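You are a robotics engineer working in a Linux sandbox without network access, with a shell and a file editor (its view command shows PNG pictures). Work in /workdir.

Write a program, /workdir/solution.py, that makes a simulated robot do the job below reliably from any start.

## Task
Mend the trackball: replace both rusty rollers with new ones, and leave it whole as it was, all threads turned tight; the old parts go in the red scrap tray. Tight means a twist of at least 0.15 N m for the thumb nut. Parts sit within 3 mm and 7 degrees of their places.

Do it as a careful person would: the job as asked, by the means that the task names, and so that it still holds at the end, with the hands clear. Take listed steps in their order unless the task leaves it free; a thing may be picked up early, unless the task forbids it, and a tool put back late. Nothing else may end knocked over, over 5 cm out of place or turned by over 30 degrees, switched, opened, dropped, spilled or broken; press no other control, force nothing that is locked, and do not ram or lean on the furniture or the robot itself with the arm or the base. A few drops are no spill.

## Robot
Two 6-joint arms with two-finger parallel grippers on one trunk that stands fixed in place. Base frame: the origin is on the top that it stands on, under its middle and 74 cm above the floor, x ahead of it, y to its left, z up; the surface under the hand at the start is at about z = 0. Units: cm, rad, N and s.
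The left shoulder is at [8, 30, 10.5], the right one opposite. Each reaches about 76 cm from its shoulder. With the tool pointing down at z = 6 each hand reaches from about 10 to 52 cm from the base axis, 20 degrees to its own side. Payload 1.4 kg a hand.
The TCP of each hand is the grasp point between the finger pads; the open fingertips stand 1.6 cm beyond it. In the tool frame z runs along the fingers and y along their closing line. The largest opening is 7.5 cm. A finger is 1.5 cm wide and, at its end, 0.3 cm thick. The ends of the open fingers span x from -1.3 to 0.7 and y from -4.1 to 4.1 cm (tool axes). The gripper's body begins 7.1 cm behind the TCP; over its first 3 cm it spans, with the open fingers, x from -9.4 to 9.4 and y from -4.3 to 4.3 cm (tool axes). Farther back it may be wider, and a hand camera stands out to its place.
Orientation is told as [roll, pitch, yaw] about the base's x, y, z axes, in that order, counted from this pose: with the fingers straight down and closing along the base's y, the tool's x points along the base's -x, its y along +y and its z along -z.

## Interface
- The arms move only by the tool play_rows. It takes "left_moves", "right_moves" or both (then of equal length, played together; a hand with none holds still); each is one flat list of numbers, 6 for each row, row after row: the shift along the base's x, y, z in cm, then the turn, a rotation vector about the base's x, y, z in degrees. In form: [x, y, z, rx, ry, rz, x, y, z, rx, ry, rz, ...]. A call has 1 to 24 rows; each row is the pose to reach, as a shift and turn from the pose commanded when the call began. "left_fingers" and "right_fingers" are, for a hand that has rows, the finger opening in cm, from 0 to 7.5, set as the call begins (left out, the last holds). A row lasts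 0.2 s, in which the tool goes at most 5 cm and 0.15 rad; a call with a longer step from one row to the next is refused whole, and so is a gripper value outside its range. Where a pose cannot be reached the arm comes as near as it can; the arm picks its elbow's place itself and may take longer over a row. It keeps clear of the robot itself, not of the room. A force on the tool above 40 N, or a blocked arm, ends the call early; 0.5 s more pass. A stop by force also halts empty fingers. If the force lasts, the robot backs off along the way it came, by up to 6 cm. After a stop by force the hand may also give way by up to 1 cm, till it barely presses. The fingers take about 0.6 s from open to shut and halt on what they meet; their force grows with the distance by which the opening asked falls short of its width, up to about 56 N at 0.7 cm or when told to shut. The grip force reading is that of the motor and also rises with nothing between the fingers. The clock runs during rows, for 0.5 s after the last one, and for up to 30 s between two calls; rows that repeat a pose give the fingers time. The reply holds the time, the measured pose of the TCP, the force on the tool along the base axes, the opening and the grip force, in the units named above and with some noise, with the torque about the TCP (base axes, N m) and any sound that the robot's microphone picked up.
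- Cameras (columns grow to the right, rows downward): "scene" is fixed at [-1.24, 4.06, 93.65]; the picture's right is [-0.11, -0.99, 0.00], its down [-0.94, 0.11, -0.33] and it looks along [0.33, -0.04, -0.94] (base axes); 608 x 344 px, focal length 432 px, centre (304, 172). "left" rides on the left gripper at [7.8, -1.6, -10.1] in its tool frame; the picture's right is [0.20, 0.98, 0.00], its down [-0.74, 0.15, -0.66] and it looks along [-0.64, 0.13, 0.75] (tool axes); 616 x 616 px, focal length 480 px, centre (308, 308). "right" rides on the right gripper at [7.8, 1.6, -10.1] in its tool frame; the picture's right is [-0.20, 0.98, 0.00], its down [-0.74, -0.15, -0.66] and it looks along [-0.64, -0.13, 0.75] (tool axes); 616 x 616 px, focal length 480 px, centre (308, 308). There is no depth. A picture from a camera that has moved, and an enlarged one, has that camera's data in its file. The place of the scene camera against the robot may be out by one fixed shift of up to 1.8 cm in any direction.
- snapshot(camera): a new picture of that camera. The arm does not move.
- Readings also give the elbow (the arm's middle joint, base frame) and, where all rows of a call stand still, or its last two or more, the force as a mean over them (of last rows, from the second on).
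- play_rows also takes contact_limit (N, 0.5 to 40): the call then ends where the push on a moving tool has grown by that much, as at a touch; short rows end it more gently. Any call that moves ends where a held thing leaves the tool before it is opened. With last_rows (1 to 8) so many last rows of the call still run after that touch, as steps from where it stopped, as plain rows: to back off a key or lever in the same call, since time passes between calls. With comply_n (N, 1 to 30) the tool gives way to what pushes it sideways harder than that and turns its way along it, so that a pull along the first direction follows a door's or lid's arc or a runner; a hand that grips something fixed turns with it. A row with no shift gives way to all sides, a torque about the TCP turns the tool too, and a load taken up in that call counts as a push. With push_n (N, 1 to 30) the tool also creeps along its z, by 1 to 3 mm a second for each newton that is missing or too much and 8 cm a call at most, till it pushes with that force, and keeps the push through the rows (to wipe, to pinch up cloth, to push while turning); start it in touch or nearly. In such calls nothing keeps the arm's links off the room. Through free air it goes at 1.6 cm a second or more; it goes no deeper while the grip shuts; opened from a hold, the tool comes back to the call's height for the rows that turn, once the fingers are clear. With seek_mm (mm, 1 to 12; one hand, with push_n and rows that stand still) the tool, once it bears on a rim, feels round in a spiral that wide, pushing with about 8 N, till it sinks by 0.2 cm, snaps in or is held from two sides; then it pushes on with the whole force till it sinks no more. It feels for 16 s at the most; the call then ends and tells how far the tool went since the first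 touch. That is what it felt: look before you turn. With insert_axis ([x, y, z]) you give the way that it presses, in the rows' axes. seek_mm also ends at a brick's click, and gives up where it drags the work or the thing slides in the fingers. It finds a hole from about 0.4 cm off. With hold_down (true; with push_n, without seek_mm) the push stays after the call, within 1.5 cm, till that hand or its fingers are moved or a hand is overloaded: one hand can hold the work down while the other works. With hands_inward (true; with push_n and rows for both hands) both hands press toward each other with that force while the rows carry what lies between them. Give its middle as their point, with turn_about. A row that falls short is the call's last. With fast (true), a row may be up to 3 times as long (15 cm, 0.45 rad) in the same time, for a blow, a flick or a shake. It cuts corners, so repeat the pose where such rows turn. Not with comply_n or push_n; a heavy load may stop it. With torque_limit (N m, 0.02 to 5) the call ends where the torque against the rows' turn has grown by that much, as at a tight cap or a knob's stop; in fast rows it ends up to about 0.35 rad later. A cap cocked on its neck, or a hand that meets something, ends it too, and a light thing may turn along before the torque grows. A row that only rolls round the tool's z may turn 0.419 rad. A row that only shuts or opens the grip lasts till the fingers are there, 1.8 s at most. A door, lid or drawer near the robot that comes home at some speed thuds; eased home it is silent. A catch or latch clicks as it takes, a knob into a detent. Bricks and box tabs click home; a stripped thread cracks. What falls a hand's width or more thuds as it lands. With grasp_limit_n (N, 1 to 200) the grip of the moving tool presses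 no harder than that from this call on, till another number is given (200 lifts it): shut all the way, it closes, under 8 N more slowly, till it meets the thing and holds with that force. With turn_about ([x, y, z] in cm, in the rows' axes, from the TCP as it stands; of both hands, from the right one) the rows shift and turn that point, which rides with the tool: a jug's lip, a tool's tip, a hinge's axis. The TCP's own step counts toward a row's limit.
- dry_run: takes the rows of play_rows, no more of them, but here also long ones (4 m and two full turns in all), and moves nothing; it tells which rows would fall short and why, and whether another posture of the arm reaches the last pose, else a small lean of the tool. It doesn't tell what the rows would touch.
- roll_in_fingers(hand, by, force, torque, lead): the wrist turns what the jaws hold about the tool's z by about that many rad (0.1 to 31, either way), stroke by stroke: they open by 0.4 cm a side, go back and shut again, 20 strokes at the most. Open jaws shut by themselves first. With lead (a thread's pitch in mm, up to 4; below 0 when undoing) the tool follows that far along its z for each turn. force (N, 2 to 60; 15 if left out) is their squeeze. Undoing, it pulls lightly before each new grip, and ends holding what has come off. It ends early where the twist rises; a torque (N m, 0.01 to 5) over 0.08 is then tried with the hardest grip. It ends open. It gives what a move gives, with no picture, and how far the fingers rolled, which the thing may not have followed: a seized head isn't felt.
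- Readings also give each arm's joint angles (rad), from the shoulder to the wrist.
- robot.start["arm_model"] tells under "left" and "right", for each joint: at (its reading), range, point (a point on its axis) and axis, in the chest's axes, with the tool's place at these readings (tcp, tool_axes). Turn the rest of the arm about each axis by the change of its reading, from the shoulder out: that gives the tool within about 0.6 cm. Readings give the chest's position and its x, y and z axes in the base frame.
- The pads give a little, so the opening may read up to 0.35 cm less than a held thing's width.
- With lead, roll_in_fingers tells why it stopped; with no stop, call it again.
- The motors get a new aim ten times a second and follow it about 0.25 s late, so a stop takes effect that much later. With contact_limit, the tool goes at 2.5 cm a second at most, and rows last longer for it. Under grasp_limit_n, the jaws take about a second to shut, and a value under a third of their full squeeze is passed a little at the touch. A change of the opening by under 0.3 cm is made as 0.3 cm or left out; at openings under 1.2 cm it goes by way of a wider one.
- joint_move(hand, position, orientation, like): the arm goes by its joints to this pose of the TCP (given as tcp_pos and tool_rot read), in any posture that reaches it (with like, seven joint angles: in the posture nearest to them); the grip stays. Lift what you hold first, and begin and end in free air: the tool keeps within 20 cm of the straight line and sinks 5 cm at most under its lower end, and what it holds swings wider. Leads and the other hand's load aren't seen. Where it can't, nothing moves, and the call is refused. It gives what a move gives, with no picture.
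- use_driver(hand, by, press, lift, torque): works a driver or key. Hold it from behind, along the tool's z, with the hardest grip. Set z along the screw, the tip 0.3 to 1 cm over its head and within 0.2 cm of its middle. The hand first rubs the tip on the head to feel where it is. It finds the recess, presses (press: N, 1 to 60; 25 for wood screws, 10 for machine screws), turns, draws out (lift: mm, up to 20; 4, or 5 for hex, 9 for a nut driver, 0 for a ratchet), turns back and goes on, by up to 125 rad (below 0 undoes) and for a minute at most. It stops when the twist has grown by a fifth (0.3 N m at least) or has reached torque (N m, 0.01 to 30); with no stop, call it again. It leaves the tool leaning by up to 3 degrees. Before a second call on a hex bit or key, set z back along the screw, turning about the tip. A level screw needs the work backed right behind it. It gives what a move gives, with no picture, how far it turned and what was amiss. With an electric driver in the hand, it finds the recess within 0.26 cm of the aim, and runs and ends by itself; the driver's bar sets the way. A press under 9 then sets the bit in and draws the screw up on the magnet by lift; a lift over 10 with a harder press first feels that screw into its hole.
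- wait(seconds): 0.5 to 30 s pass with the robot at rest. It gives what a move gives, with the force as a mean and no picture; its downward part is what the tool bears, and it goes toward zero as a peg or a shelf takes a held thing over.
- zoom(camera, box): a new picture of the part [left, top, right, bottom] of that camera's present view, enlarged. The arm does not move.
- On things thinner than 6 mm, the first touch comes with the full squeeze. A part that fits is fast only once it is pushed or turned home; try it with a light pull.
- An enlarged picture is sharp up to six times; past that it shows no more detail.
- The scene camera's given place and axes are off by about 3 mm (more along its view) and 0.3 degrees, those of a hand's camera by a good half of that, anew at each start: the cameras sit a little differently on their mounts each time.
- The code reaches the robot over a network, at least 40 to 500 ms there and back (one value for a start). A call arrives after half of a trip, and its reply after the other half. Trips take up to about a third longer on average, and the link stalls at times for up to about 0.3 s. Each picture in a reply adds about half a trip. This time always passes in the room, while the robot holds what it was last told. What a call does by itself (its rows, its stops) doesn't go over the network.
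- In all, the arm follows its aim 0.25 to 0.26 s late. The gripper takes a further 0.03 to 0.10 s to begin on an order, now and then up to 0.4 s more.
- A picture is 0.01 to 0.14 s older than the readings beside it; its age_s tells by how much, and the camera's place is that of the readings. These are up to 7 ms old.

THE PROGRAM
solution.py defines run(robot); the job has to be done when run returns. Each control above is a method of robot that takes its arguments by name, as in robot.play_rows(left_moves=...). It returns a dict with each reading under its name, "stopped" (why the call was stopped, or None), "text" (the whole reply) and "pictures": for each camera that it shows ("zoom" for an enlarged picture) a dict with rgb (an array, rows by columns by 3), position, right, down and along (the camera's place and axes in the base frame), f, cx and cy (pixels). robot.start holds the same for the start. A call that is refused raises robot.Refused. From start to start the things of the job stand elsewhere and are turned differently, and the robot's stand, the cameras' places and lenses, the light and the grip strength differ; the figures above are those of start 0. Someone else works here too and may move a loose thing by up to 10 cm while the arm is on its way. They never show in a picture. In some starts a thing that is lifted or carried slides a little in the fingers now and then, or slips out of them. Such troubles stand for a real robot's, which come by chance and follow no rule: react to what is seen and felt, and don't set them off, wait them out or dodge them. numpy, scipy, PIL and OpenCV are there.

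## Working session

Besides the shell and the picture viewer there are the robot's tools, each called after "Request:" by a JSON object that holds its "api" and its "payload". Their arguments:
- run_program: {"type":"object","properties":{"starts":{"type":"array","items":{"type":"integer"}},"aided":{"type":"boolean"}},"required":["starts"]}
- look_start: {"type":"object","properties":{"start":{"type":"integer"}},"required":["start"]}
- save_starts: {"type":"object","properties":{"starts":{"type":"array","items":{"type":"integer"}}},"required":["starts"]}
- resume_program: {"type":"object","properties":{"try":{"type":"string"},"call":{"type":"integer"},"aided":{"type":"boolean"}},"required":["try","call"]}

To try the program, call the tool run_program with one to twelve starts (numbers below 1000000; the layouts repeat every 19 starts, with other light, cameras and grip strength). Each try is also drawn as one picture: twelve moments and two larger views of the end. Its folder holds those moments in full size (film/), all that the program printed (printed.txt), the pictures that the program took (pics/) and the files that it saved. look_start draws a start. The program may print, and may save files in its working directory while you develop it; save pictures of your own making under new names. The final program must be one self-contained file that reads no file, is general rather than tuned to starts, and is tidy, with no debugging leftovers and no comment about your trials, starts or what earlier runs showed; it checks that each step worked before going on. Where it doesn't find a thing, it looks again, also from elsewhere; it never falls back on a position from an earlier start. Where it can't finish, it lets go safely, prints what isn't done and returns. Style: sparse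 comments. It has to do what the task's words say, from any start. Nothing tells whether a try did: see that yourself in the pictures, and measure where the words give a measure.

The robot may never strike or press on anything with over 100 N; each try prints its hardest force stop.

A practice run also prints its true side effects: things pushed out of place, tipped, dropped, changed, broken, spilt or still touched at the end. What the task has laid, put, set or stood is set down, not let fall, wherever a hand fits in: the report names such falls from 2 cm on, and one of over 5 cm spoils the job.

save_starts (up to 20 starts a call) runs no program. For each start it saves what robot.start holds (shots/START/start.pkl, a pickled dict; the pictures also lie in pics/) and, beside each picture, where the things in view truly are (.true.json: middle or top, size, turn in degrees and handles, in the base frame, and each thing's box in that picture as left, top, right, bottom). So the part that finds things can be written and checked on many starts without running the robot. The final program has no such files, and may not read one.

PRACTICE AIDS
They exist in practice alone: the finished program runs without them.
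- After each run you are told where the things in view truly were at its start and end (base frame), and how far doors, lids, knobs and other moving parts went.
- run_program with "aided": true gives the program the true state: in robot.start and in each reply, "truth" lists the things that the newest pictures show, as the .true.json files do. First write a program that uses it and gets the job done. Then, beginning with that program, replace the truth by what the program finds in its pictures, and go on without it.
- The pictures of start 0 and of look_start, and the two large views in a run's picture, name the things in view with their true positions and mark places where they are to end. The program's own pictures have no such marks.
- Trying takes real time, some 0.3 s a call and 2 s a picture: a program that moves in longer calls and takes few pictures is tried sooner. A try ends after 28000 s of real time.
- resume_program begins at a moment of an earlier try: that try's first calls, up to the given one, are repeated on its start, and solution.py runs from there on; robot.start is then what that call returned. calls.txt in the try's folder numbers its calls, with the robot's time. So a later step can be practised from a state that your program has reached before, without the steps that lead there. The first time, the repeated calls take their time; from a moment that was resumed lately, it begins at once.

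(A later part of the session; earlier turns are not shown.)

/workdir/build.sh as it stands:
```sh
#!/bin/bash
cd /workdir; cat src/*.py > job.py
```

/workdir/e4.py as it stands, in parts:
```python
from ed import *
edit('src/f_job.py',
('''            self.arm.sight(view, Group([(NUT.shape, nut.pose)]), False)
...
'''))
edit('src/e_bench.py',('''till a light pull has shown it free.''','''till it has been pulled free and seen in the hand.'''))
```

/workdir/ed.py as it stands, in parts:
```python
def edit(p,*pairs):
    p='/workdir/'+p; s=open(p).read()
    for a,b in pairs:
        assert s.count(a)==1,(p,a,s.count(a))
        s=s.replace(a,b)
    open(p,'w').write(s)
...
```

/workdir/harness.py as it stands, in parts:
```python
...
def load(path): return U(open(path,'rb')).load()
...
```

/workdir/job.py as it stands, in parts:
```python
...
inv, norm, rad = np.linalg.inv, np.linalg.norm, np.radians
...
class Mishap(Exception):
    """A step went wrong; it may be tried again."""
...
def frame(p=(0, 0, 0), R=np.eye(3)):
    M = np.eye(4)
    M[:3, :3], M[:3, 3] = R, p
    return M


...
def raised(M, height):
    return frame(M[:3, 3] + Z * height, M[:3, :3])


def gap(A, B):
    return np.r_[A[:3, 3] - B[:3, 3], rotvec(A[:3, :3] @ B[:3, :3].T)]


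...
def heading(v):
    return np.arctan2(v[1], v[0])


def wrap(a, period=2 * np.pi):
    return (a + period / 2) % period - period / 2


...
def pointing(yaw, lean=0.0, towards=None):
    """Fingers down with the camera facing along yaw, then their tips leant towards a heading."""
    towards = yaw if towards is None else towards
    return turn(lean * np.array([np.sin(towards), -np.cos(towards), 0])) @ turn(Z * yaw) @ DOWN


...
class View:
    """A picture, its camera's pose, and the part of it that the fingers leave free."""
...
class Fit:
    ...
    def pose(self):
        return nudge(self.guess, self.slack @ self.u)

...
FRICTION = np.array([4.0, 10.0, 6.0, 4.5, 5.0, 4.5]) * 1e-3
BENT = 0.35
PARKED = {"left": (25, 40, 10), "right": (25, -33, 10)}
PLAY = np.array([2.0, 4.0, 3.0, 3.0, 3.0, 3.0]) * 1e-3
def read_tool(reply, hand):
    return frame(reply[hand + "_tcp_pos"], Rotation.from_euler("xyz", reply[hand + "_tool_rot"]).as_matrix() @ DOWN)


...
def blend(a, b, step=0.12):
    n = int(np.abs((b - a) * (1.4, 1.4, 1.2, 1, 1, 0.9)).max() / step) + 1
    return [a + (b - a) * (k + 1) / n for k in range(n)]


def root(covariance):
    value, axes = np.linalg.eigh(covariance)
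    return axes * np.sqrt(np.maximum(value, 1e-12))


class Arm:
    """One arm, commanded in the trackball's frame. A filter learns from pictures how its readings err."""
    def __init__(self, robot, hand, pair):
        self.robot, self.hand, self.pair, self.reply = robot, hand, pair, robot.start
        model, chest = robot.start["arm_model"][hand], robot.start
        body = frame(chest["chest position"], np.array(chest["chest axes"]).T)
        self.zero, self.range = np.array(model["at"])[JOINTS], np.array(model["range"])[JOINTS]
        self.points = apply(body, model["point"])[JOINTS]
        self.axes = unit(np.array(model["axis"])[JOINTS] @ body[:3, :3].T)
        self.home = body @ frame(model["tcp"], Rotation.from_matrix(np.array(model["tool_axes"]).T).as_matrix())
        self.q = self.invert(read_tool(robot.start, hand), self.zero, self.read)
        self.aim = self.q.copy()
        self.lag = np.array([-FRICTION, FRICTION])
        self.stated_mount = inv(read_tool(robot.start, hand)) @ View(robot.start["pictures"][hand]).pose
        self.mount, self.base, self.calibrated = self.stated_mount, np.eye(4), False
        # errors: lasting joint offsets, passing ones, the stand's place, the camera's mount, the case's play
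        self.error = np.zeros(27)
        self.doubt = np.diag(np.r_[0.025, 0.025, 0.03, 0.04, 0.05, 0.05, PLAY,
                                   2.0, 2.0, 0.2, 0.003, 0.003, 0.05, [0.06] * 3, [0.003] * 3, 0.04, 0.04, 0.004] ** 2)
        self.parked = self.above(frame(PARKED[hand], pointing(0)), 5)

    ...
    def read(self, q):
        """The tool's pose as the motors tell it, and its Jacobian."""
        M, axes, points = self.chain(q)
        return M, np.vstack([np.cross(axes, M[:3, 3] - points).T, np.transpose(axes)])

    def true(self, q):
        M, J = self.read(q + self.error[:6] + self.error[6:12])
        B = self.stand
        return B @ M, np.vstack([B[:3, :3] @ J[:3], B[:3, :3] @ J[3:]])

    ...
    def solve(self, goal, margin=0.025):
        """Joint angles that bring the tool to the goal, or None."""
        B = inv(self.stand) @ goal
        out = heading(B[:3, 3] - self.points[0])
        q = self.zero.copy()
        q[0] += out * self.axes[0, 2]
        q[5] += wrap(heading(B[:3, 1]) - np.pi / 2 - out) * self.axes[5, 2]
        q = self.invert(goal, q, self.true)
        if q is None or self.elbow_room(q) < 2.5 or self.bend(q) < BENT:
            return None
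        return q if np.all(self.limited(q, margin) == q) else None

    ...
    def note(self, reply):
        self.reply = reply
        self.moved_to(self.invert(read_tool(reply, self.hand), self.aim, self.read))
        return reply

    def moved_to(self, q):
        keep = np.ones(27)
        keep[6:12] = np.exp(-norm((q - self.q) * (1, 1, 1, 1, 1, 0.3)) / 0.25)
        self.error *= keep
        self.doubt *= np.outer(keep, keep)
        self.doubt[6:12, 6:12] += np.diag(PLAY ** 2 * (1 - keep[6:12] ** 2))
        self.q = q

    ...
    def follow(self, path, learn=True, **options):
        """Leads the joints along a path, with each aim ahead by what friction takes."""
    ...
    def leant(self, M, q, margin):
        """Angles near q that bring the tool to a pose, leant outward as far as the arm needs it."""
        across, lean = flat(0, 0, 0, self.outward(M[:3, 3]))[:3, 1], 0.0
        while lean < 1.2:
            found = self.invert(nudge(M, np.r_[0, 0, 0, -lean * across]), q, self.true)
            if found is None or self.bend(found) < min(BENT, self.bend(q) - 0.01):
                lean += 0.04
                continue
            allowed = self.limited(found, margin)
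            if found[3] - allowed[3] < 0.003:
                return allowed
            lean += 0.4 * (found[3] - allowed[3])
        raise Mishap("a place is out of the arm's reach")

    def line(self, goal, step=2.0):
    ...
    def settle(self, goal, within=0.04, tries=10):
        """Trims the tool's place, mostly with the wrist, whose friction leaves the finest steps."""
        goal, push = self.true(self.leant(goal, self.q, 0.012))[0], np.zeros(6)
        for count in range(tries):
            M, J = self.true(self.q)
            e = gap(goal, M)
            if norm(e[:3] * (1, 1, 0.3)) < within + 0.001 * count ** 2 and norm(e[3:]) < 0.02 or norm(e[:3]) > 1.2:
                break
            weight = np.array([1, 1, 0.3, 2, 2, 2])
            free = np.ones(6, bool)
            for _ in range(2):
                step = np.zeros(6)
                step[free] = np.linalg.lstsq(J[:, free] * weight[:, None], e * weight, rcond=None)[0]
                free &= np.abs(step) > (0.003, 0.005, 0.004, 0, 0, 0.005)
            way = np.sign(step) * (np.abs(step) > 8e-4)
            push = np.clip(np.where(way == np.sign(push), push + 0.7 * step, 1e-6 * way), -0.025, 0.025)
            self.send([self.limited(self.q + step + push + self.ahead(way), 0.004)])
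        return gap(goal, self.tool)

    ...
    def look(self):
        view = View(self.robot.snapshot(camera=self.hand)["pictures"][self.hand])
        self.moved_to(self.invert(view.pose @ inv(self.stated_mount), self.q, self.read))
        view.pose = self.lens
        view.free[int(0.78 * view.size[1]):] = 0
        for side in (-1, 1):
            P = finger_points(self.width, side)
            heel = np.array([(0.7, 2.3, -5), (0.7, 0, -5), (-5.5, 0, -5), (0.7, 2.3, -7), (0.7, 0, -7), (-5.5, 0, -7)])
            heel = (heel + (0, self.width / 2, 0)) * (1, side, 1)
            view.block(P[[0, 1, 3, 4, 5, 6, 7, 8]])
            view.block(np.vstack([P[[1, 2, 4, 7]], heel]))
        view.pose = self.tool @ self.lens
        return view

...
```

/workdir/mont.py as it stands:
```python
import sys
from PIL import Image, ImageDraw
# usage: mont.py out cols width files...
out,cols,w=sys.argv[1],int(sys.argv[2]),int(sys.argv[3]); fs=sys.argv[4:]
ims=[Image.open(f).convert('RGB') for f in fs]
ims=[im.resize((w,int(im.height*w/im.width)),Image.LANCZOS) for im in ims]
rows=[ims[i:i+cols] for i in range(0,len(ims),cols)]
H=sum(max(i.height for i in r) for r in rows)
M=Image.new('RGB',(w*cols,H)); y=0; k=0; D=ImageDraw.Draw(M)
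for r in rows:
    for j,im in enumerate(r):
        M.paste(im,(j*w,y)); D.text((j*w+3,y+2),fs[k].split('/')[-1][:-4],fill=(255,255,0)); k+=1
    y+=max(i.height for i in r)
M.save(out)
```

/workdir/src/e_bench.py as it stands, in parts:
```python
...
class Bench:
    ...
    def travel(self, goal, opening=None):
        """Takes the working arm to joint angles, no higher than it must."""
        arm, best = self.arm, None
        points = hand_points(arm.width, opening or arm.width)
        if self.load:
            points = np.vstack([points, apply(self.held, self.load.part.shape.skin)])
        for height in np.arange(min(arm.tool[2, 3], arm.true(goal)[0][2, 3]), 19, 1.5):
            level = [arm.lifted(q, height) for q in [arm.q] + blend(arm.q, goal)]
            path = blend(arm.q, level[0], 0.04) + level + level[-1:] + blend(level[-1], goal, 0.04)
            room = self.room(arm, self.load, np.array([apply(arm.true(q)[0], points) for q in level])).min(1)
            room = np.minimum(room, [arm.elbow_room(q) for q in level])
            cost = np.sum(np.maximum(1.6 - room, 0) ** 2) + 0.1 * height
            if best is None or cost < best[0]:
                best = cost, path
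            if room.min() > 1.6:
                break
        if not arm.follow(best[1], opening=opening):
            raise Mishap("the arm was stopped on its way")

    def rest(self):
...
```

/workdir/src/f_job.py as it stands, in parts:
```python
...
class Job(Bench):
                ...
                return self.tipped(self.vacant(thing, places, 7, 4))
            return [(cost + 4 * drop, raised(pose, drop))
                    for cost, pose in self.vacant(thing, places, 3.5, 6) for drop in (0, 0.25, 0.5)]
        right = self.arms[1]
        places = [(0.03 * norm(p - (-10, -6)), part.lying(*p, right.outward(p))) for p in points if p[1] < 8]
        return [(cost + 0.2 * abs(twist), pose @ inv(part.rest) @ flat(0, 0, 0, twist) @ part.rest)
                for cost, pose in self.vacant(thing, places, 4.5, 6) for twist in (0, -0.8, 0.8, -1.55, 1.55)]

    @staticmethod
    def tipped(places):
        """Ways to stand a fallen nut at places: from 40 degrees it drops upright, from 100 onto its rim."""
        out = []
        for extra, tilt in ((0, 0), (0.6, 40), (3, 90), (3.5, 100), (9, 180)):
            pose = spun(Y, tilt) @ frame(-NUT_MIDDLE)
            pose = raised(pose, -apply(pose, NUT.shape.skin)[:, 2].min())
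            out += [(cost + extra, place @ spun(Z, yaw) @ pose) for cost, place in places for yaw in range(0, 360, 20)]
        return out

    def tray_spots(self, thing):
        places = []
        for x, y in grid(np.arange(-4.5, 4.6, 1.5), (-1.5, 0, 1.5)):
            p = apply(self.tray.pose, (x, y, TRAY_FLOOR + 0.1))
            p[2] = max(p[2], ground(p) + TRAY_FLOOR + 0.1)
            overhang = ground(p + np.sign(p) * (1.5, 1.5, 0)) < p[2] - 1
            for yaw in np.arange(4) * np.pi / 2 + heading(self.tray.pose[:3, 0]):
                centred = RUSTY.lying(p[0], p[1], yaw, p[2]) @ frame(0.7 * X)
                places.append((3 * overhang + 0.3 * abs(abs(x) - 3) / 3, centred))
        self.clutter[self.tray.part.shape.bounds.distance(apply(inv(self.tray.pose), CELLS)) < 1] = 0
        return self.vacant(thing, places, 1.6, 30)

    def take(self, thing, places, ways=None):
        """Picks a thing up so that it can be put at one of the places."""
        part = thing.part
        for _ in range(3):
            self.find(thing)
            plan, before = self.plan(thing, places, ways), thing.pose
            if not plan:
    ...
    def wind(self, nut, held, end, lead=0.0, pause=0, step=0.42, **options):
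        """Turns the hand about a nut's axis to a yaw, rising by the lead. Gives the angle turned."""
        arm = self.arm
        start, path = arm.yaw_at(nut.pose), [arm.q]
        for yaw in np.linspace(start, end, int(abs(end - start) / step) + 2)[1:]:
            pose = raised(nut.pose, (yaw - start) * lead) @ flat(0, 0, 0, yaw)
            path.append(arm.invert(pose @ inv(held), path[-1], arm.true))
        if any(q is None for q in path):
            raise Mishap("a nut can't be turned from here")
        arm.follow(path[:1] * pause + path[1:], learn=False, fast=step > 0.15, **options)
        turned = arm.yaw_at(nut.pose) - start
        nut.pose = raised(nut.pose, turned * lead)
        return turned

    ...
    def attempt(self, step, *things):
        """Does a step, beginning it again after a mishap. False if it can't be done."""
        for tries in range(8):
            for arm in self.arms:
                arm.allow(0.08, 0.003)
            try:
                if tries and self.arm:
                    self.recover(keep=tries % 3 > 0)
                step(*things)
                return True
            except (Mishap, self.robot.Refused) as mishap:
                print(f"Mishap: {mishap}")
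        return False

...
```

View /workdir/runs/058_start317/pics/278_right.png

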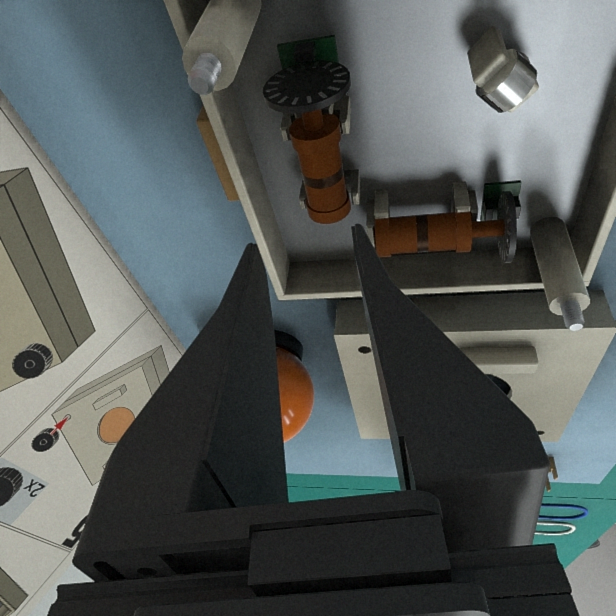

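```bash
cd /workdir && ./build.sh && cat > t35.py <<'E'
import pickle, json, numpy as np, job
from job import *
np.set_printoptions(precision=3,suppress=True,linewidth=170)
class R: pass
r=R(); r.start=pickle.load(open('shots/317/start.pkl','rb'))
arm=Arm(r,'right',[])
print(arm.range.T, arm.zero)
pic=json.load(open('runs/058_start317/pics/278_right.json')); pic['rgb']=np.zeros((616,616,3),np.uint8)
goal=View(pic).pose@inv(arm.stated_mount)
print(goal)
q=arm.zero.copy()
out=heading(goal[:3,3]-arm.points[0]); q[0]+=out*arm.axes[0,2]; q[5]+=wrap(heading(goal[:3,1])-np.pi/2-out)*arm.axes[5,2]
w=np.array([1,1,1,20,20,20])
for k in range(200):
    M,J=arm.read(q); e,J=gap(goal,M)*w,J*w[:,None]
    if k<12 or k%20==0: print(k,q,norm(e),np.linalg.svd(J)[1])
    step=np.linalg.solve(J.T@J+0.3*np.eye(6),J.T@e); q=q+step*min(1,0.4/np.abs(step).max())
E
python t35.py
```

```text
[[-2.583 -1.536  0.035 -1.536  0.035 -2.059]
 [ 3.019  2.059  3.054  1.536  3.107  2.059]] [0.009 0.444 1.285 1.429 1.563 0.01 ]
[[ 0.042 -0.99   0.134 39.758]
 [-0.986 -0.019  0.167  7.187]
 [-0.163 -0.139 -0.977  9.239]
 [ 0.     0.     0.     1.   ]]
0 [ 0.843  0.444  1.285  1.429  1.563 -0.746] 16.548095719079914 [53.054 44.064 30.932 23.712 14.756  6.988]
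1 [ 0.892  0.769  0.885  1.322  1.561 -0.706] 4.344197916762301 [61.822 53.477 30.969 22.726 15.322  4.178]
2 [ 0.891  0.953  0.564  1.408  1.57  -0.711] 0.6628242414483657 [63.936 56.689 30.563 22.486 15.486  2.167]
3 [ 0.891  1.027  0.41   1.488  1.57  -0.711] 0.17061768280595094 [63.576 57.055 30.481 22.473 15.529  1.157]
4 [ 0.891  1.063  0.337  1.525  1.57  -0.711] 0.051403253182545766 [63.358 57.148 30.412 22.47  15.541  0.671]
5 [ 0.891  1.079  0.305  1.541  1.57  -0.711] 0.02301403155131994 [63.244 57.171 30.377 22.47  15.544  0.448]
6 [ 0.891  1.087  0.288  1.55   1.57  -0.711] 0.014636009567273104 [63.182 57.177 30.358 22.471 15.545  0.335]
7 [ 0.891  1.091  0.279  1.555  1.57  -0.711] 0.011007671175934748 [63.144 57.179 30.347 22.471 15.546  0.269]
8 [ 0.891  1.095  0.272  1.558  1.57  -0.711] 0.009042274528564227 [63.118 57.18  30.339 22.471 15.547  0.224]
9 [ 0.891  1.097  0.268  1.561  1.57  -0.711] 0.00783735951304315 [63.1   57.18  30.333 22.471 15.547  0.192]
10 [ 0.891  1.099  0.264  1.563  1.57  -0.711] 0.007038167908985963 [63.085 57.181 30.329 22.471 15.547  0.167]
11 [ 0.891  1.1    0.261  1.564  1.57  -0.711] 0.0064787168835934925 [63.074 57.181 30.325 22.471 15.547  0.146]
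20 [ 0.891  1.106  0.248  1.571  1.57  -0.711] 0.00486960899061728 [63.022 57.181 30.309 22.472 15.548  0.057]
40 [ 0.891  1.11   0.241  1.574  1.57  -0.711] 0.0045943012170257674 [62.995 57.181 30.299 22.472 15.548  0.009]
60 [ 0.891  1.11   0.24   1.575  1.57  -0.711] 0.004587437354455614 [62.991 57.181 30.298 22.472 15.548  0.001]
80 [ 0.891  1.11   0.24   1.575  1.57  -0.711] 0.004587257029860456 [62.99  57.181 30.298 22.472 15.548  0.   ]
100 [ 0.891  1.11   0.24   1.575  1.57  -0.711] 0.004587252287746582 [62.99  57.181 30.298 22.472 15.548  0.   ]
120 [ 0.891  1.11   0.24   1.575  1.57  -0.711] 0.00458725216304077 [62.99  57.181 30.298 22.472 15.548  0.   ]
140 [ 0.891  1.11   0.24   1.575  1.57  -0.711] 0.004587252159766613 [62.99  57.181 30.298 22.472 15.548  0.   ]
160 [ 0.891  1.11   0.24   1.575  1.57  -0.711] 0.004587252159682846 [62.99  57.181 30.298 22.472 15.548  0.   ]
180 [ 0.891  1.11   0.24   1.575  1.57  -0.711] 0.004587252159670639 [62.99  57.181 30.298 22.472 15.548  0.   ]
```

```bash
cd /workdir && cat runs/058_start311/printed.txt; awk '{print}' runs/058_start311/calls.txt | grep -v "play_rows$" | grep -v "snapshot$" | head -20; ls runs/058_start311/pics | grep png | tr '\n' ' '; for s in 313 315 326; do cat runs/058_start$s/printed.txt; done
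```

```text
Mishap: the arm was stopped on its way
Mishap: a cover is not where it was
The trackball is mended.
12 23.9 s zoom
13 24.0 s zoom
14 24.1 s zoom
15 24.2 s zoom
16 24.4 s zoom
17 24.5 s zoom
18 24.6 s zoom
19 24.8 s zoom
20 24.9 s zoom
000_left.png 000_right.png 000_scene.png 005_left.png 007_left.png 010_left.png 012_left.png 015_zoom.png 016_zoom.png 017_zoom.png 018_zoom.png 019_zoom.png 020_zoom.png 021_zoom.png 022_zoom.png 023_zoom.png 026_right.png 028_right.png 031_right.png 033_right.png 037_left.png 040_left.png 044_right.png 048_left.png 051_left.png 054_left.png 058_left.png 065_left.png 070_left.png 075_left.png 082_left.png 089_left.png 095_left.png 100_left.png 106_left.png 113_left.png 117_left.png 124_left.png 128_left.png 132_left.png 134_left.png 139_left.png 142_left.png 147_left.png 150_left.png 154_left.png 160_left.png 164_left.png 170_left.png 175_left.png 181_left.png 186_left.png 192_left.png 194_left.png 200_left.png 203_left.png 210_left.png 213_left.png 217_left.png 219_left.png 224_left.png 226_left.png 230_left.png 232_left.png 235_left.png 237_left.png 248_left.png 250_left.png 255_left.png 257_left.png 261_left.png 263_left.png 272_left.png 274_left.png 286_left.png 290_left.png 294_right.png 298_right.png 300_right.png 310_right.png 313_right.png 315_right.png 319_right.png 321_right.png 331_right.png 335_right.png 347_right.png 349_right.png 351_right.png 356_right.png 358_right.png 361_right.png 365_right.png 377_right.png 381_right.png 387_right.png 392_right.png 395_right.png 399_right.png 402_left.png 406_left.png 408_left.png 419_left.png 422_left.png 426_left.png 431_left.png 438_left.png 442_left.png 444_left.png 447_left.png 451_left.png 462_left.png 465_left.png 469_left.png 473_left.png 478_left.png 483_left.png 485_left.png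 487_left.png 494_left.png 497_left.png 509_left.png 511_left.png 518_left.png 530_left.png 540_left.png 542_left.png 546_left.png 548_left.png 551_left.png 553_left.png 560_left.png 563_left.png 569_left.png 572_left.png 578_left.png 585_left.png 589_left.png 595_left.png 600_left.png 605_left.png 611_left.png 616_left.png 623_left.png 627_left.png 637_left.png 652_left.png 660_left.png 662_left.png 669_left.png 677_left.png 693_left.png 696_left.png 703_left.png 706_left.png 718_left.png 722_left.png 727_left.png 731_left.png 737_left.png 742_left.png 745_left.png 748_left.png 751_left.png 758_left.png 763_left.png 773_left.png 784_left.png 792_left.png 796_right.png 798_right.png Mishap: a cover has moved
The trackball is mended.
Mishap: the arm was stopped on its way
The trackball is mended.
Mishap: the arm was stopped on its way
The trackball is mended.
```

View /workdir/runs/058_start311/film.png

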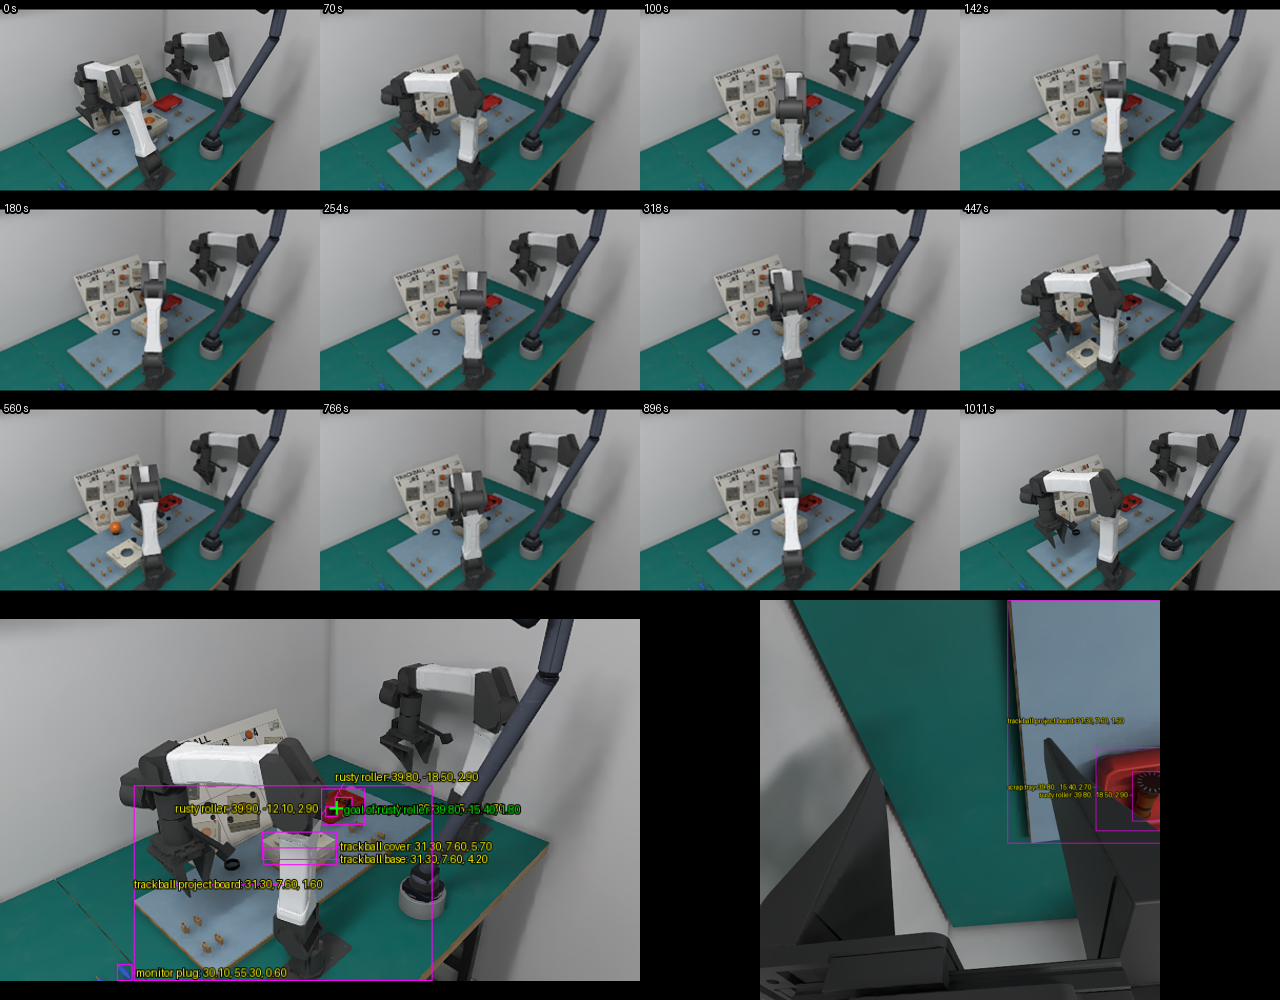

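```bash
cd /workdir && P=runs/058_start311/pics; python mont.py v/a.png 6 260 $P/{217,219,224,226,230,232,235,237,248,250,255,257,473,478,483,485,487,494,497,509,511,518,530,540}_left.png && awk 'NR>1{d=$2-p; if(d>4.5) print $0, d} {p=$2}' runs/058_start311/calls.txt | tr '\n' ';'
```

```text
11 23.8 s play_rows 4.7;21 53.4 s play_rows 28.5;29 70.2 s play_rows 5.5;32 79.1 s play_rows 4.8;34 86.1 s play_rows 6.9;38 96.8 s play_rows 4.8;42 106.1 s play_rows 6.4;118 210.9 s play_rows 6.1;125 225.6 s play_rows 7.3;195 325.1 s play_rows 5.7;218 353.2 s play_rows 5;258 399.0 s play_rows 5.4;277 424.5 s play_rows 6;285 440.2 s play_rows 8.4;341 502.3 s play_rows 6.3;362 523.7 s play_rows 4.8;363 528.4 s play_rows 4.7;381 549.1 s play_rows 6.2;468 641.2 s play_rows 4.6;504 674.3 s play_rows 4.6;518 691.1 s play_rows 5.5;531 705.5 s play_rows 5.5;540 718.7 s play_rows 6.5;584 789.1 s play_rows 7.4;585 793.7 s play_rows 4.6;614 826.1 s play_rows 5;646 858.6 s play_rows 6.1;667 882.0 s play_rows 6;677 896.0 s play_rows 6.8;716 963.3 s play_rows 8.7;717 969.9 s play_rows 6.6;
```

View /workdir/v/a.png

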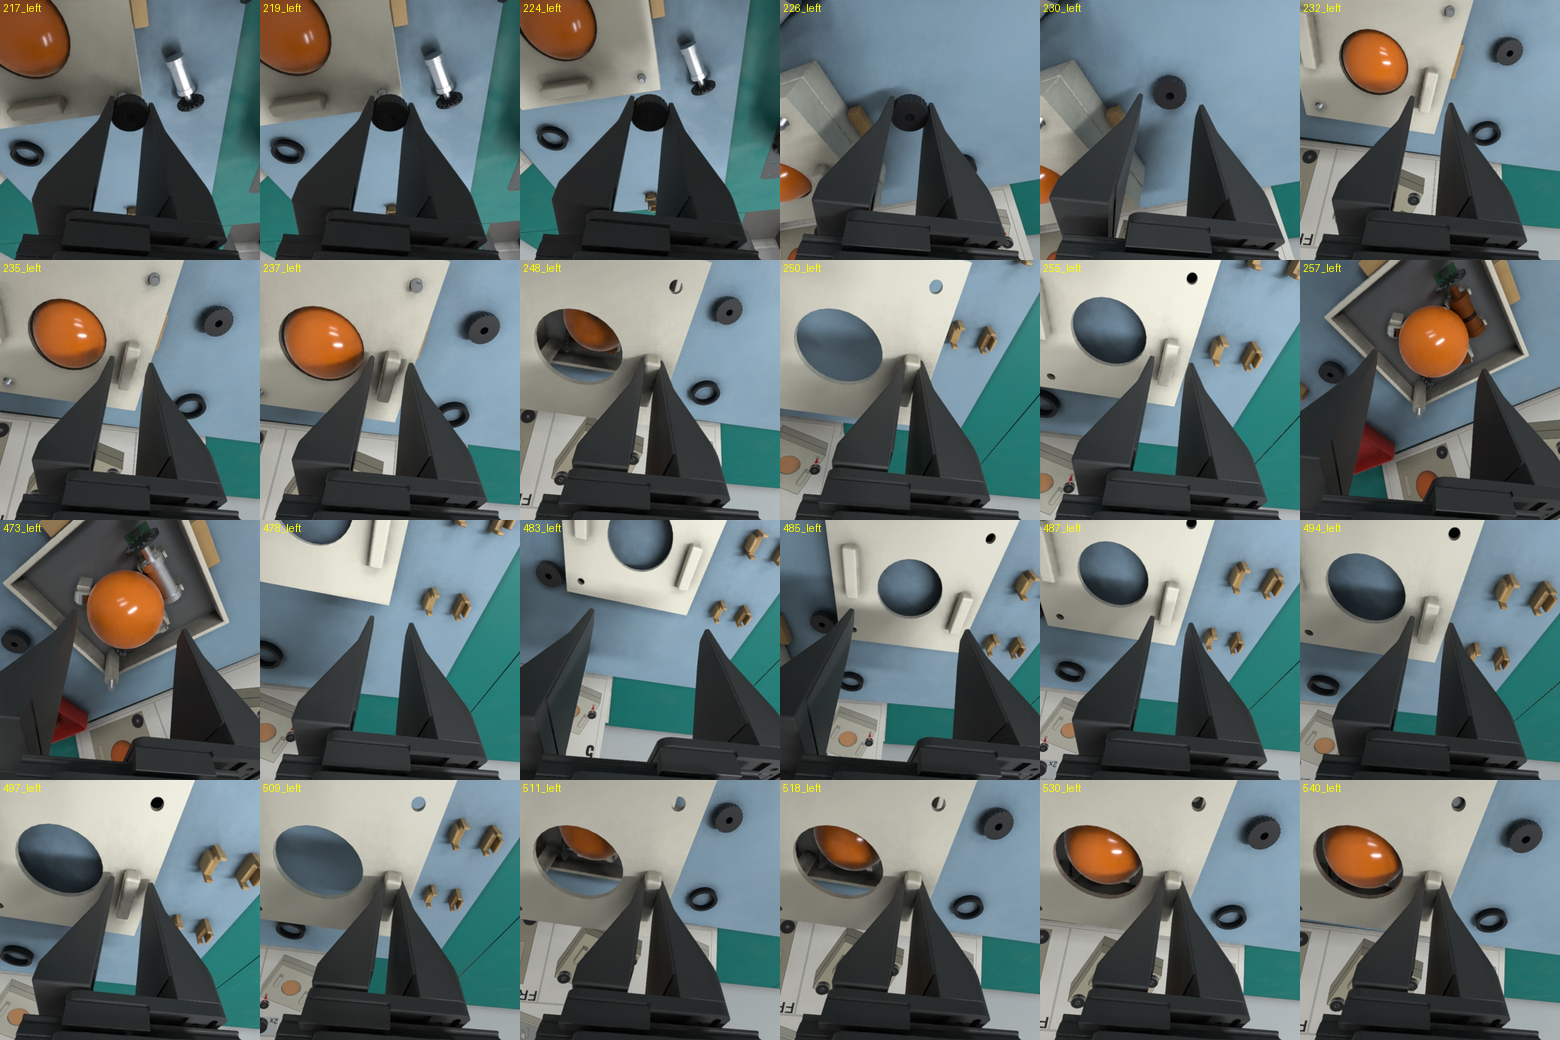

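```bash
cd /workdir && python - <<'E'
import os
d='runs/058_start311'
calls=[l.split() for l in open(d+'/calls.txt')]
shots=[c for c in calls if c[-1] in('snapshot','zoom')]
pics=sorted(f for f in os.listdir(d+'/pics') if f.endswith('png') and not f.startswith('000'))
print(len(shots),len(pics))
prev=None
for c,p in zip(shots,pics):
    gapn=int(c[0])-int(prev[0]) if prev else 0
    print(c[0],c[1],p[:-4],end=' | ')
    prev=c
E
sed -n 405,425p runs/058_start311/calls.txt; cat runs/058_start311/pics/{473,478}_left.json
```

```text
168 168
4 8.6 005_left | 6 11.4 007_left | 8 15.0 010_left | 10 19.1 012_left | 12 23.9 015_zoom | 13 24.0 016_zoom | 14 24.1 017_zoom | 15 24.2 018_zoom | 16 24.4 019_zoom | 17 24.5 020_zoom | 18 24.6 021_zoom | 19 24.8 022_zoom | 20 24.9 023_zoom | 22 53.4 026_right | 24 56.8 028_right | 26 61.1 031_right | 28 64.7 033_right | 31 74.3 037_left | 33 79.2 040_left | 36 89.0 044_right | 39 96.9 048_left | 41 99.7 051_left | 43 106.2 054_left | 47 110.7 058_left | 52 118.8 065_left | 56 126.2 070_left | 60 133.6 075_left | 66 142.4 082_left | 72 151.5 089_left | 77 159.6 095_left | 82 167.8 100_left | 87 173.6 106_left | 93 180.2 113_left | 97 185.4 117_left | 103 192.0 124_left | 107 197.2 128_left | 111 200.0 132_left | 113 201.2 134_left | 117 204.8 139_left | 120 213.2 142_left | 124 218.3 147_left | 126 225.7 150_left | 130 230.3 154_left | 135 238.4 160_left | 139 245.7 164_left | 144 253.8 170_left | 149 261.9 175_left | 154 270.1 181_left | 159 278.2 186_left | 164 286.2 192_left | 166 289.7 194_left | 172 296.4 200_left | 175 300.7 203_left | 181 307.4 210_left | 184 311.8 213_left | 188 314.6 217_left | 190 315.9 219_left | 194 319.4 224_left | 196 325.1 226_left | 200 329.9 230_left | 202 334.2 232_left | 204 336.5 235_left | 206 338.4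 237_left | 217 348.2 248_left | 219 353.2 250_left | 223 359.4 255_left | 225 363.8 257_left | 229 367.4 261_left | 231 369.2 263_left | 239 376.2 272_left | 241 379.9 274_left | 253 389.8 286_left | 257 393.6 290_left | 260 403.1 294_right | 264 407.8 298_right | 266 409.6 300_right | 276 418.5 310_right | 278 424.5 313_right | 280 427.1 315_right | 284 431.8 319_right | 286 440.3 321_right | 295 448.3 331_right | 299 451.9 335_right | 311 463.1 347_right | 313 467.4 349_right | 315 470.2 351_right | 319 474.8 356_right | 321 479.4 358_right | 324 482.2 361_right | 328 485.8 365_right | 340 496.0 377_right | 343 503.4 381_right | 349 508.3 387_right | 354 512.2 392_right | 357 514.5 395_right | 361 518.9 399_right | 364 528.5 402_left | 367 531.4 406_left | 369 533.3 408_left | 380 542.9 419_left | 383 550.4 422_left | 387 553.9 426_left | 392 558.2 431_left | 398 563.0 438_left | 402 566.9 442_left | 404 571.1 444_left | 407 574.2 447_left | 411 577.3 451_left | 422 586.6 462_left | 424 589.9 465_left | 428 593.2 469_left | 432 597.1 473_left | 437 605.0 478_left | 442 611.6 483_left | 444 615.4 485_left | 446 618.1 487_left | 452 623.3 494_left | 455 625.9 497_left | 467 636.6 509_left | 469 641.3 511_left | 476 647.3 518_left | 487 656.3 530_left | 497 664.1 540_left | 499 665.6 542_left | 503 669.7 546_left | 505 674.3 548_left | 508 677.2 551_left | 510 679.2 553_left | 517 685.6 560_left | 519 691.2 563_left | 525 696.0 569_left | 528 698.1 572_left | 534 707.8 578_left | 541 718.8 585_left | 545 723.2 589_left | 550 731.2 595_left | 555 739.2 600_left | 560 747.2 605_left | 566 755.9 611_left | 571 763.8 616_left | 577 772.6 623_left | 581 779.7 627_left | 591 800.0 637_left | 605 814.1 652_left | 613 821.1 660_left | 615 826.3 662_left | 622 832.5 669_left | 630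 839.6 677_left | 645 852.5 693_left | 648 860.9 696_left | 655 866.5 703_left | 658 868.7 706_left | 670 884.3 718_left | 674 887.0 722_left | 678 896.0 727_left | 682 900.6 731_left | 688 909.5 737_left | 693 917.2 742_left | 696 923.4 745_left | 699 929.5 748_left | 702 935.7 751_left | 708 944.3 758_left | 713 952.5 763_left | 723 976.2 773_left | 734 989.4 784_left | 741 995.6 792_left | 745 1003.6 796_right | 747 1006.0 798_right | 405 573.3 s play_rows
406 574.1 s play_rows
407 574.2 s snapshot
408 575.6 s play_rows
409 576.4 s play_rows
410 577.2 s play_rows
411 577.3 s snapshot
412 578.4 s play_rows
413 579.1 s play_rows
414 580.0 s play_rows
415 580.7 s play_rows
416 581.5 s play_rows
417 582.3 s play_rows
418 583.1 s play_rows
419 584.1 s play_rows
420 585.3 s play_rows
421 586.5 s play_rows
422 586.6 s snapshot
423 589.8 s play_rows
424 589.9 s snapshot
425 591.5 s play_rows
{"position": [24.51, 12.26, 18.49], "right": [0.5313, 0.8461, -0.0422], "down": [0.6464, -0.3726, 0.6658], "along": [0.5476, -0.381, -0.745], "f": 479.9, "cx": 308.0, "cy": 308.0, "age_s": 0.027}{"position": [21.49, 32.97, 19.68], "right": [-0.2237, 0.9742, -0.031], "down": [0.7274, 0.188, 0.6599], "along": [0.6486, 0.1251, -0.7508], "f": 479.9, "cx": 308.0, "cy": 308.0, "age_s": 0.04}
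```

```bash
cd /workdir && sed -n 431,438p runs/058_start311/calls.txt && cat > solution.py <<'E'
def run(robot):
    print(robot.start["text"], robot.start.get("stopped"))
    robot.snapshot(camera="left")
    robot.snapshot(camera="scene")
E
```

```text
431 597.0 s play_rows
432 597.1 s snapshot
433 598.6 s play_rows
434 599.6 s play_rows
435 601.2 s play_rows
436 604.9 s play_rows
437 605.0 s snapshot
438 607.1 s play_rows
```

Request:
{"api": "resume_program", "payload": {"try": "058_start311", "call": 433}}

```text
start 311: the program ran to its end; ended at 599 s after 2 calls; force stops 1, the hardest at 40 N; side effects: none; picture: runs/060_start311/film.png
truly, at the start (base frame, cm): new roller middle [18.7, 6.8, 2.4], turned 152.0 degrees; new roller middle [21.2, 14.5, 2.4], turned 106.0 degrees; ball middle [31.3, 7.6, 4.9], turned -90.0 degrees; trackball cover middle [31.3, 7.6, 5.7], turned -90.0 degrees; thumb nut middle [26.3, 12.6, 6.9], turned -90.0 degrees; thumb nut middle [36.3, 2.6, 6.9], turned -90.0 degrees; red scrap tray top [39.8, -15.4, 1.8], turned 90.0 degrees; scrap tray middle [39.8, -15.4, 2.7], turned -90.0 degrees; trackball base middle [31.3, 7.6, 4.2], turned -90.0 degrees; trackball project board middle [31.3, 7.6, 1.6], turned -90.0 degrees; trackball leaflet middle [57.2, 6.4, 13.3], turned -89.0 degrees; monitor plug middle [30.1, 55.3, 0.6], turned -90.0 degrees
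truly, at the end (base frame, cm): new roller middle [34.7, 6.8, 3.6], turned -90.0 degrees; new roller middle [30.6, 11.0, 3.6], turned 180.0 degrees; ball middle [31.3, 7.6, 4.9], turned -93.0 degrees; trackball cover middle [23.7, 28.3, 3.1], turned -91.0 degrees; thumb nut middle [29.3, 19.6, 2.0], turned -171.0 degrees; thumb nut middle [29.3, -4.4, 2.0], turned 166.0 degrees; rusty roller middle [39.8, -18.5, 2.9], turned -180.0 degrees; rusty roller middle [39.9, -12.1, 2.9], turned 177.0 degrees; red scrap tray top [39.8, -15.4, 1.8], turned 90.0 degrees; trackball base middle [31.3, 7.6, 4.2], turned -90.0 degrees; trackball project board middle [31.3, 7.6, 1.6], turned -90.0 degrees; trackball leaflet middle [57.2, 6.4, 13.3], turned -89.0 degrees; scrap tray middle [39.8, -15.4, 2.7], turned -90.0 degrees
time: 598.6
left_tcp_pos: [31.07, 7.43, 9.32]
left_tool_rot: [-0.051, -0.031, -0.763]
left_wrist_force: [1.1, -1.7, 1.6]
left_ft_torque: [0.03, -0.03, 0.04]
left_width: 3.04
left_gripper_force: 0.1
left_joint angles: [0.714, 0.398, 0.0, 1.468, 1.246, 1.52, -0.049]
left_elbow: [15.2, 21.99, 34.8]
right_tcp_pos: [24.54, -32.98, 15.03]
right_tool_rot: [-0.002, -0.005, 0.002]
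right_wrist_force: [0.6, -0.2, 0.3]
right_ft_torque: [0.0, 0.0, -0.02]
right_width: 2.68
right_gripper_force: 0.1
right_joint angles: [-0.129, -0.155, 0.0, 1.868, 1.424, 1.571, -0.131]
right_elbow: [3.9, -29.7, 36.59]
left joints allow a turn about the tool's z of: [2.094, -2.094]
chest position: [-0.02, 0.01, 10.5]
chest axes: [[1.0, 0.0, 0.0], [0.0, 1.0, 0.0], [0.0, 0.0, 1.0]]
stops so far: 1, the hardest at 40 N
stopped in row 2 (left hand): the force on the tool passed its limit at 40 N (the readings are from after the stop); the commanded pose is now the measured one stopped in row 2 (left hand): the force on the tool passed its limit at 40 N (the readings are from after the stop); the commanded pose is now the measured one
```

```bash
cd /workdir && cat > e5.py <<'E'
from ed import edit
edit('src/d_arm.py',
("BENT = 0.35\n", "STRAIGHT, BENT = 0.3, 0.35\n"),
("self.q = self.invert(read_tool(robot.start, hand), self.zero, self.read)",
 "self.q = self.approach(read_tool(robot.start, hand), self.zero, self.read)[0]"),
('''    @staticmethod
    def invert(goal, q, model):
        weight = np.array([1, 1, 1, 20, 20, 20])
        for _ in range(30):
            M, J = model(q)
            e, J = gap(goal, M) * weight, J * weight[:, None]
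            if norm(e) < 2e-3:
                return q
            step = np.linalg.solve(J.T @ J + 0.3 * np.eye(6), J.T @ e)
            q = q + step * min(1, 0.4 / np.abs(step).max())
        return None
''','''    @staticmethod
    def approach(goal, q, model):
        """The angles near q that come nearest to a pose without locking the elbow, and by how much they miss it."""
        weight, elbow = np.array([1, 1, 1, 20, 20, 20]), np.eye(6)[2]
        q = q + max(0.45 - q[2], 0) * elbow
        for _ in range(30):
            M, J = model(q)
            e, J = gap(goal, M) * weight, J * weight[:, None]
            if norm(e) < 2e-3:
                break
            step = damped(J, e, 0.3)
            if q[2] + step[2] < STRAIGHT:
                step = (STRAIGHT - q[2]) * elbow
                step += damped(J * (1 - elbow), e - J @ step, 0.3)
            q = q + step * 0.4 / max(np.abs(step).max(), 0.4)
        return q, norm(e)

    def invert(self, goal, q):
        q, miss = self.approach(goal, q, self.true)
        return q if miss < 2e-3 else None
'''),
("q = self.invert(goal, q, self.true)", "q = self.invert(goal, q)"),
("self.moved_to(self.invert(read_tool(reply, self.hand), self.aim, self.read))", "self.moved_to(read_tool(reply, self.hand), self.aim)"),
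('''    def moved_to(self, q):
        keep = np.ones(27)
''','''    def moved_to(self, reading, near):
        q, keep = self.approach(reading, near, self.read)[0], np.ones(27)
'''),
("-lean * across]), q, self.true)", "-lean * across]), q)"),
("self.moved_to(self.invert(view.pose @ inv(self.stated_mount), self.q, self.read))", "self.moved_to(view.pose @ inv(self.stated_mount), self.q)"),
('''                step = np.zeros(6)
                step[free] = np.linalg.lstsq(J[:, free] * weight[:, None], e * weight, rcond=None)[0]
''','''                step = damped(J * np.outer(weight, free), e * weight, 0.005)
'''),
('''def root(covariance):''','''def damped(J, e, damping):
    return np.linalg.solve(J.T @ J + damping * np.eye(6), J.T @ e)


def root(covariance):'''),
)
edit('src/e_bench.py',
('''"""Takes the working arm to joint angles, no higher than it must."""''','''"""Takes the working arm to joint angles, no higher than it must. The fingers move once they are clear."""'''),
('''            path = blend(arm.q, level[0], 0.04) + level + level[-1:] + blend(level[-1], goal, 0.04)
''',''),
('''                best = cost, path
''','''                best = cost, level
'''),
('''        if not arm.follow(best[1], opening=opening):
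            raise Mishap("the arm was stopped on its way")
''','''        level = best[1]
        up, onward = blend(arm.q, level[0], 0.04), level + level[-1:] + blend(level[-1], goal, 0.04)
        if not (arm.follow(up) and arm.follow(onward, opening=opening) if opening else arm.follow(up + onward)):
            raise Mishap(f"the arm was stopped on its way: {arm.reply['stopped'] or 'out of reach'}")
'''),
)
edit('src/f_job.py',
('''            path.append(arm.invert(pose @ inv(held), path[-1], arm.true))
        if any(q is None for q in path):
            raise Mishap("a nut can't be turned from here")
''','''            path.append(arm.invert(pose @ inv(held), path[-1]))
            if path[-1] is None:
                raise Mishap("a nut can't be turned from here")
'''),
('''            except (Mishap, self.robot.Refused) as mishap:
''','''            except Exception as mishap:  # whatever went wrong, the hand has to be made safe
'''),
)
E
python e5.py && ./build.sh && grep -n "invert\|moved_to\|approach" src/*.py exp.py dv.py harness.py && awk 'length>120' job.py; cat > t36.py <<'E'
import pickle, json, numpy as np, importlib.util, time
import job
from job import *
np.set_printoptions(precision=3,suppress=True,linewidth=170)
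src=''.join(open('old/src_058/'+f).read() for f in sorted(__import__('os').listdir('old/src_058')) if f.endswith('.py'))
old={'__name__':'old'}; exec(src,old)
class R: pass
r=R(); r.start=pickle.load(open('shots/317/start.pkl','rb'))
arm=Arm(r,'right',[]); oa=old['Arm'](r,'right',[])
pic=json.load(open('runs/058_start317/pics/278_right.json')); pic['rgb']=np.zeros((616,616,3),np.uint8)
goal=View(pic).pose@inv(arm.stated_mount)
q0=np.array([0.89,1.0,0.4,1.5,1.57,-0.7])
print(arm.approach(goal,q0,arm.read)); arm.moved_to(goal,q0); print(gap(arm.tool,goal))
for err in (0,-0.07,0.07):
    arm.error[2]=err
    for dz in (-2.5,-4.5,3):
        try: p=arm.line(raised(arm.tool,dz),0.7); print(err,dz,[round(x[2],3) for x in p],gap(arm.true(p[-1])[0],raised(arm.tool,dz)))
        except Mishap as m: print(err,dz,m)
arm.error[:]=0
rng=np.random.default_rng(0); n=diff=both=0; ta=tb=0
for k in range(3000):
    M=frame((rng.uniform(15,52),rng.uniform(-35,15),rng.uniform(3,18)),pointing(rng.uniform(-2,2),rng.uniform(0,0.6),rng.uniform(-1,1)))
    t=time.time(); a=arm.solve(M); ta+=time.time()-t; t=time.time(); b=oa.solve(M); tb+=time.time()-t
    if (a is None)!=(b is None): diff+=1; print('diff',a,b)
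    elif a is not None: both+=1; n=max(n,np.abs(a-b).max())
print(diff,both,n,ta,tb)
s=[]
for q2 in (0.3,0.35,0.45,0.6,1,1.5):
    q=q0.copy(); q[2]=q2; print(q2,np.linalg.svd(arm.read(q)[1]*np.array([1,1,.3,2,2,2])[:,None])[1])
E
python t36.py
```

```text
src/d_arm.py:48:        self.q = self.approach(read_tool(robot.start, hand), self.zero, self.read)[0]
src/d_arm.py:104:    def approach(goal, q, model):
src/d_arm.py:120:    def invert(self, goal, q):
src/d_arm.py:121:        q, miss = self.approach(goal, q, self.true)
src/d_arm.py:131:        q = self.invert(goal, q)
src/d_arm.py:169:        self.moved_to(read_tool(reply, self.hand), self.aim)
src/d_arm.py:172:    def moved_to(self, reading, near):
src/d_arm.py:173:        q, keep = self.approach(reading, near, self.read)[0], np.ones(27)
src/d_arm.py:226:            found = self.invert(nudge(M, np.r_[0, 0, 0, -lean * across]), q)
src/d_arm.py:283:        self.moved_to(view.pose @ inv(self.stated_mount), self.q)
src/f_job.py:324:            path.append(arm.invert(pose @ inv(held), path[-1]))
(array([ 0.891,  1.081,  0.3  ,  1.544,  1.57 , -0.711]), np.float64(0.019936967297530864))
[-0.007 -0.009 -0.006  0.001 -0.     0.   ]
0 -2.5 [np.float64(0.454), np.float64(0.537), np.float64(0.599), np.float64(0.651)] [-0. -0. -0.  0. -0.  0.]
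0 -4.5 [np.float64(0.458), np.float64(0.541), np.float64(0.604), np.float64(0.656), np.float64(0.702), np.float64(0.742), np.float64(0.779)] [-0. -0. -0.  0. -0.  0.]
0 3 [np.float64(0.56), np.float64(0.483), np.float64(0.363), np.float64(0.572), np.float64(0.493)] [-0.    -0.    -0.     0.059 -0.054  0.   ]
-0.07 -2.5 [np.float64(0.524), np.float64(0.611), np.float64(0.677), np.float64(0.731)] [-0. -0. -0.  0. -0.  0.]
-0.07 -4.5 [np.float64(0.527), np.float64(0.615), np.float64(0.682), np.float64(0.737), np.float64(0.785), np.float64(0.827), np.float64(0.866)] [-0. -0. -0.  0. -0.  0.]
-0.07 3 [np.float64(0.623), np.float64(0.538), np.float64(0.383), np.float64(0.626), np.float64(0.536)] [-0.    -0.    -0.     0.059 -0.054  0.   ]
0.07 -2.5 [np.float64(0.408), np.float64(0.478), np.float64(0.535), np.float64(0.582)] [-0. -0. -0.  0. -0.  0.]
0.07 -4.5 [np.float64(0.41), np.float64(0.482), np.float64(0.539), np.float64(0.587), np.float64(0.629), np.float64(0.666), np.float64(0.7)] [-0. -0. -0.  0. -0.  0.]
0.07 3 [np.float64(0.512), np.float64(0.445), np.float64(0.356), np.float64(0.532), np.float64(0.465)] [-0.001 -0.001 -0.001  0.059 -0.054  0.   ]
0 2041 5.051514762044462e-15 8.437434911727905 8.033379793167114
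0.3 [53.971 27.089 16.507  2.262  1.599  0.053]
0.35 [53.397 27.88  16.019  2.278  1.613  0.098]
0.45 [52.066 29.503 15.055  2.312  1.64   0.187]
0.6 [49.648 31.844 13.723  2.367  1.679  0.321]
1 [41.293 36.12  10.996  2.539  1.779  0.69 ]
1.5 [35.717 28.806  8.886  2.782  1.899  1.2  ]
```

```bash
cd /workdir && cp job.py solution.py && mkdir -p old/src_061 && cp src/*.py old/src_061/ && python -c "import solution" && python -m pyflakes solution.py 2>/dev/null; wc -l solution.py
```

```text
1921 solution.py
```

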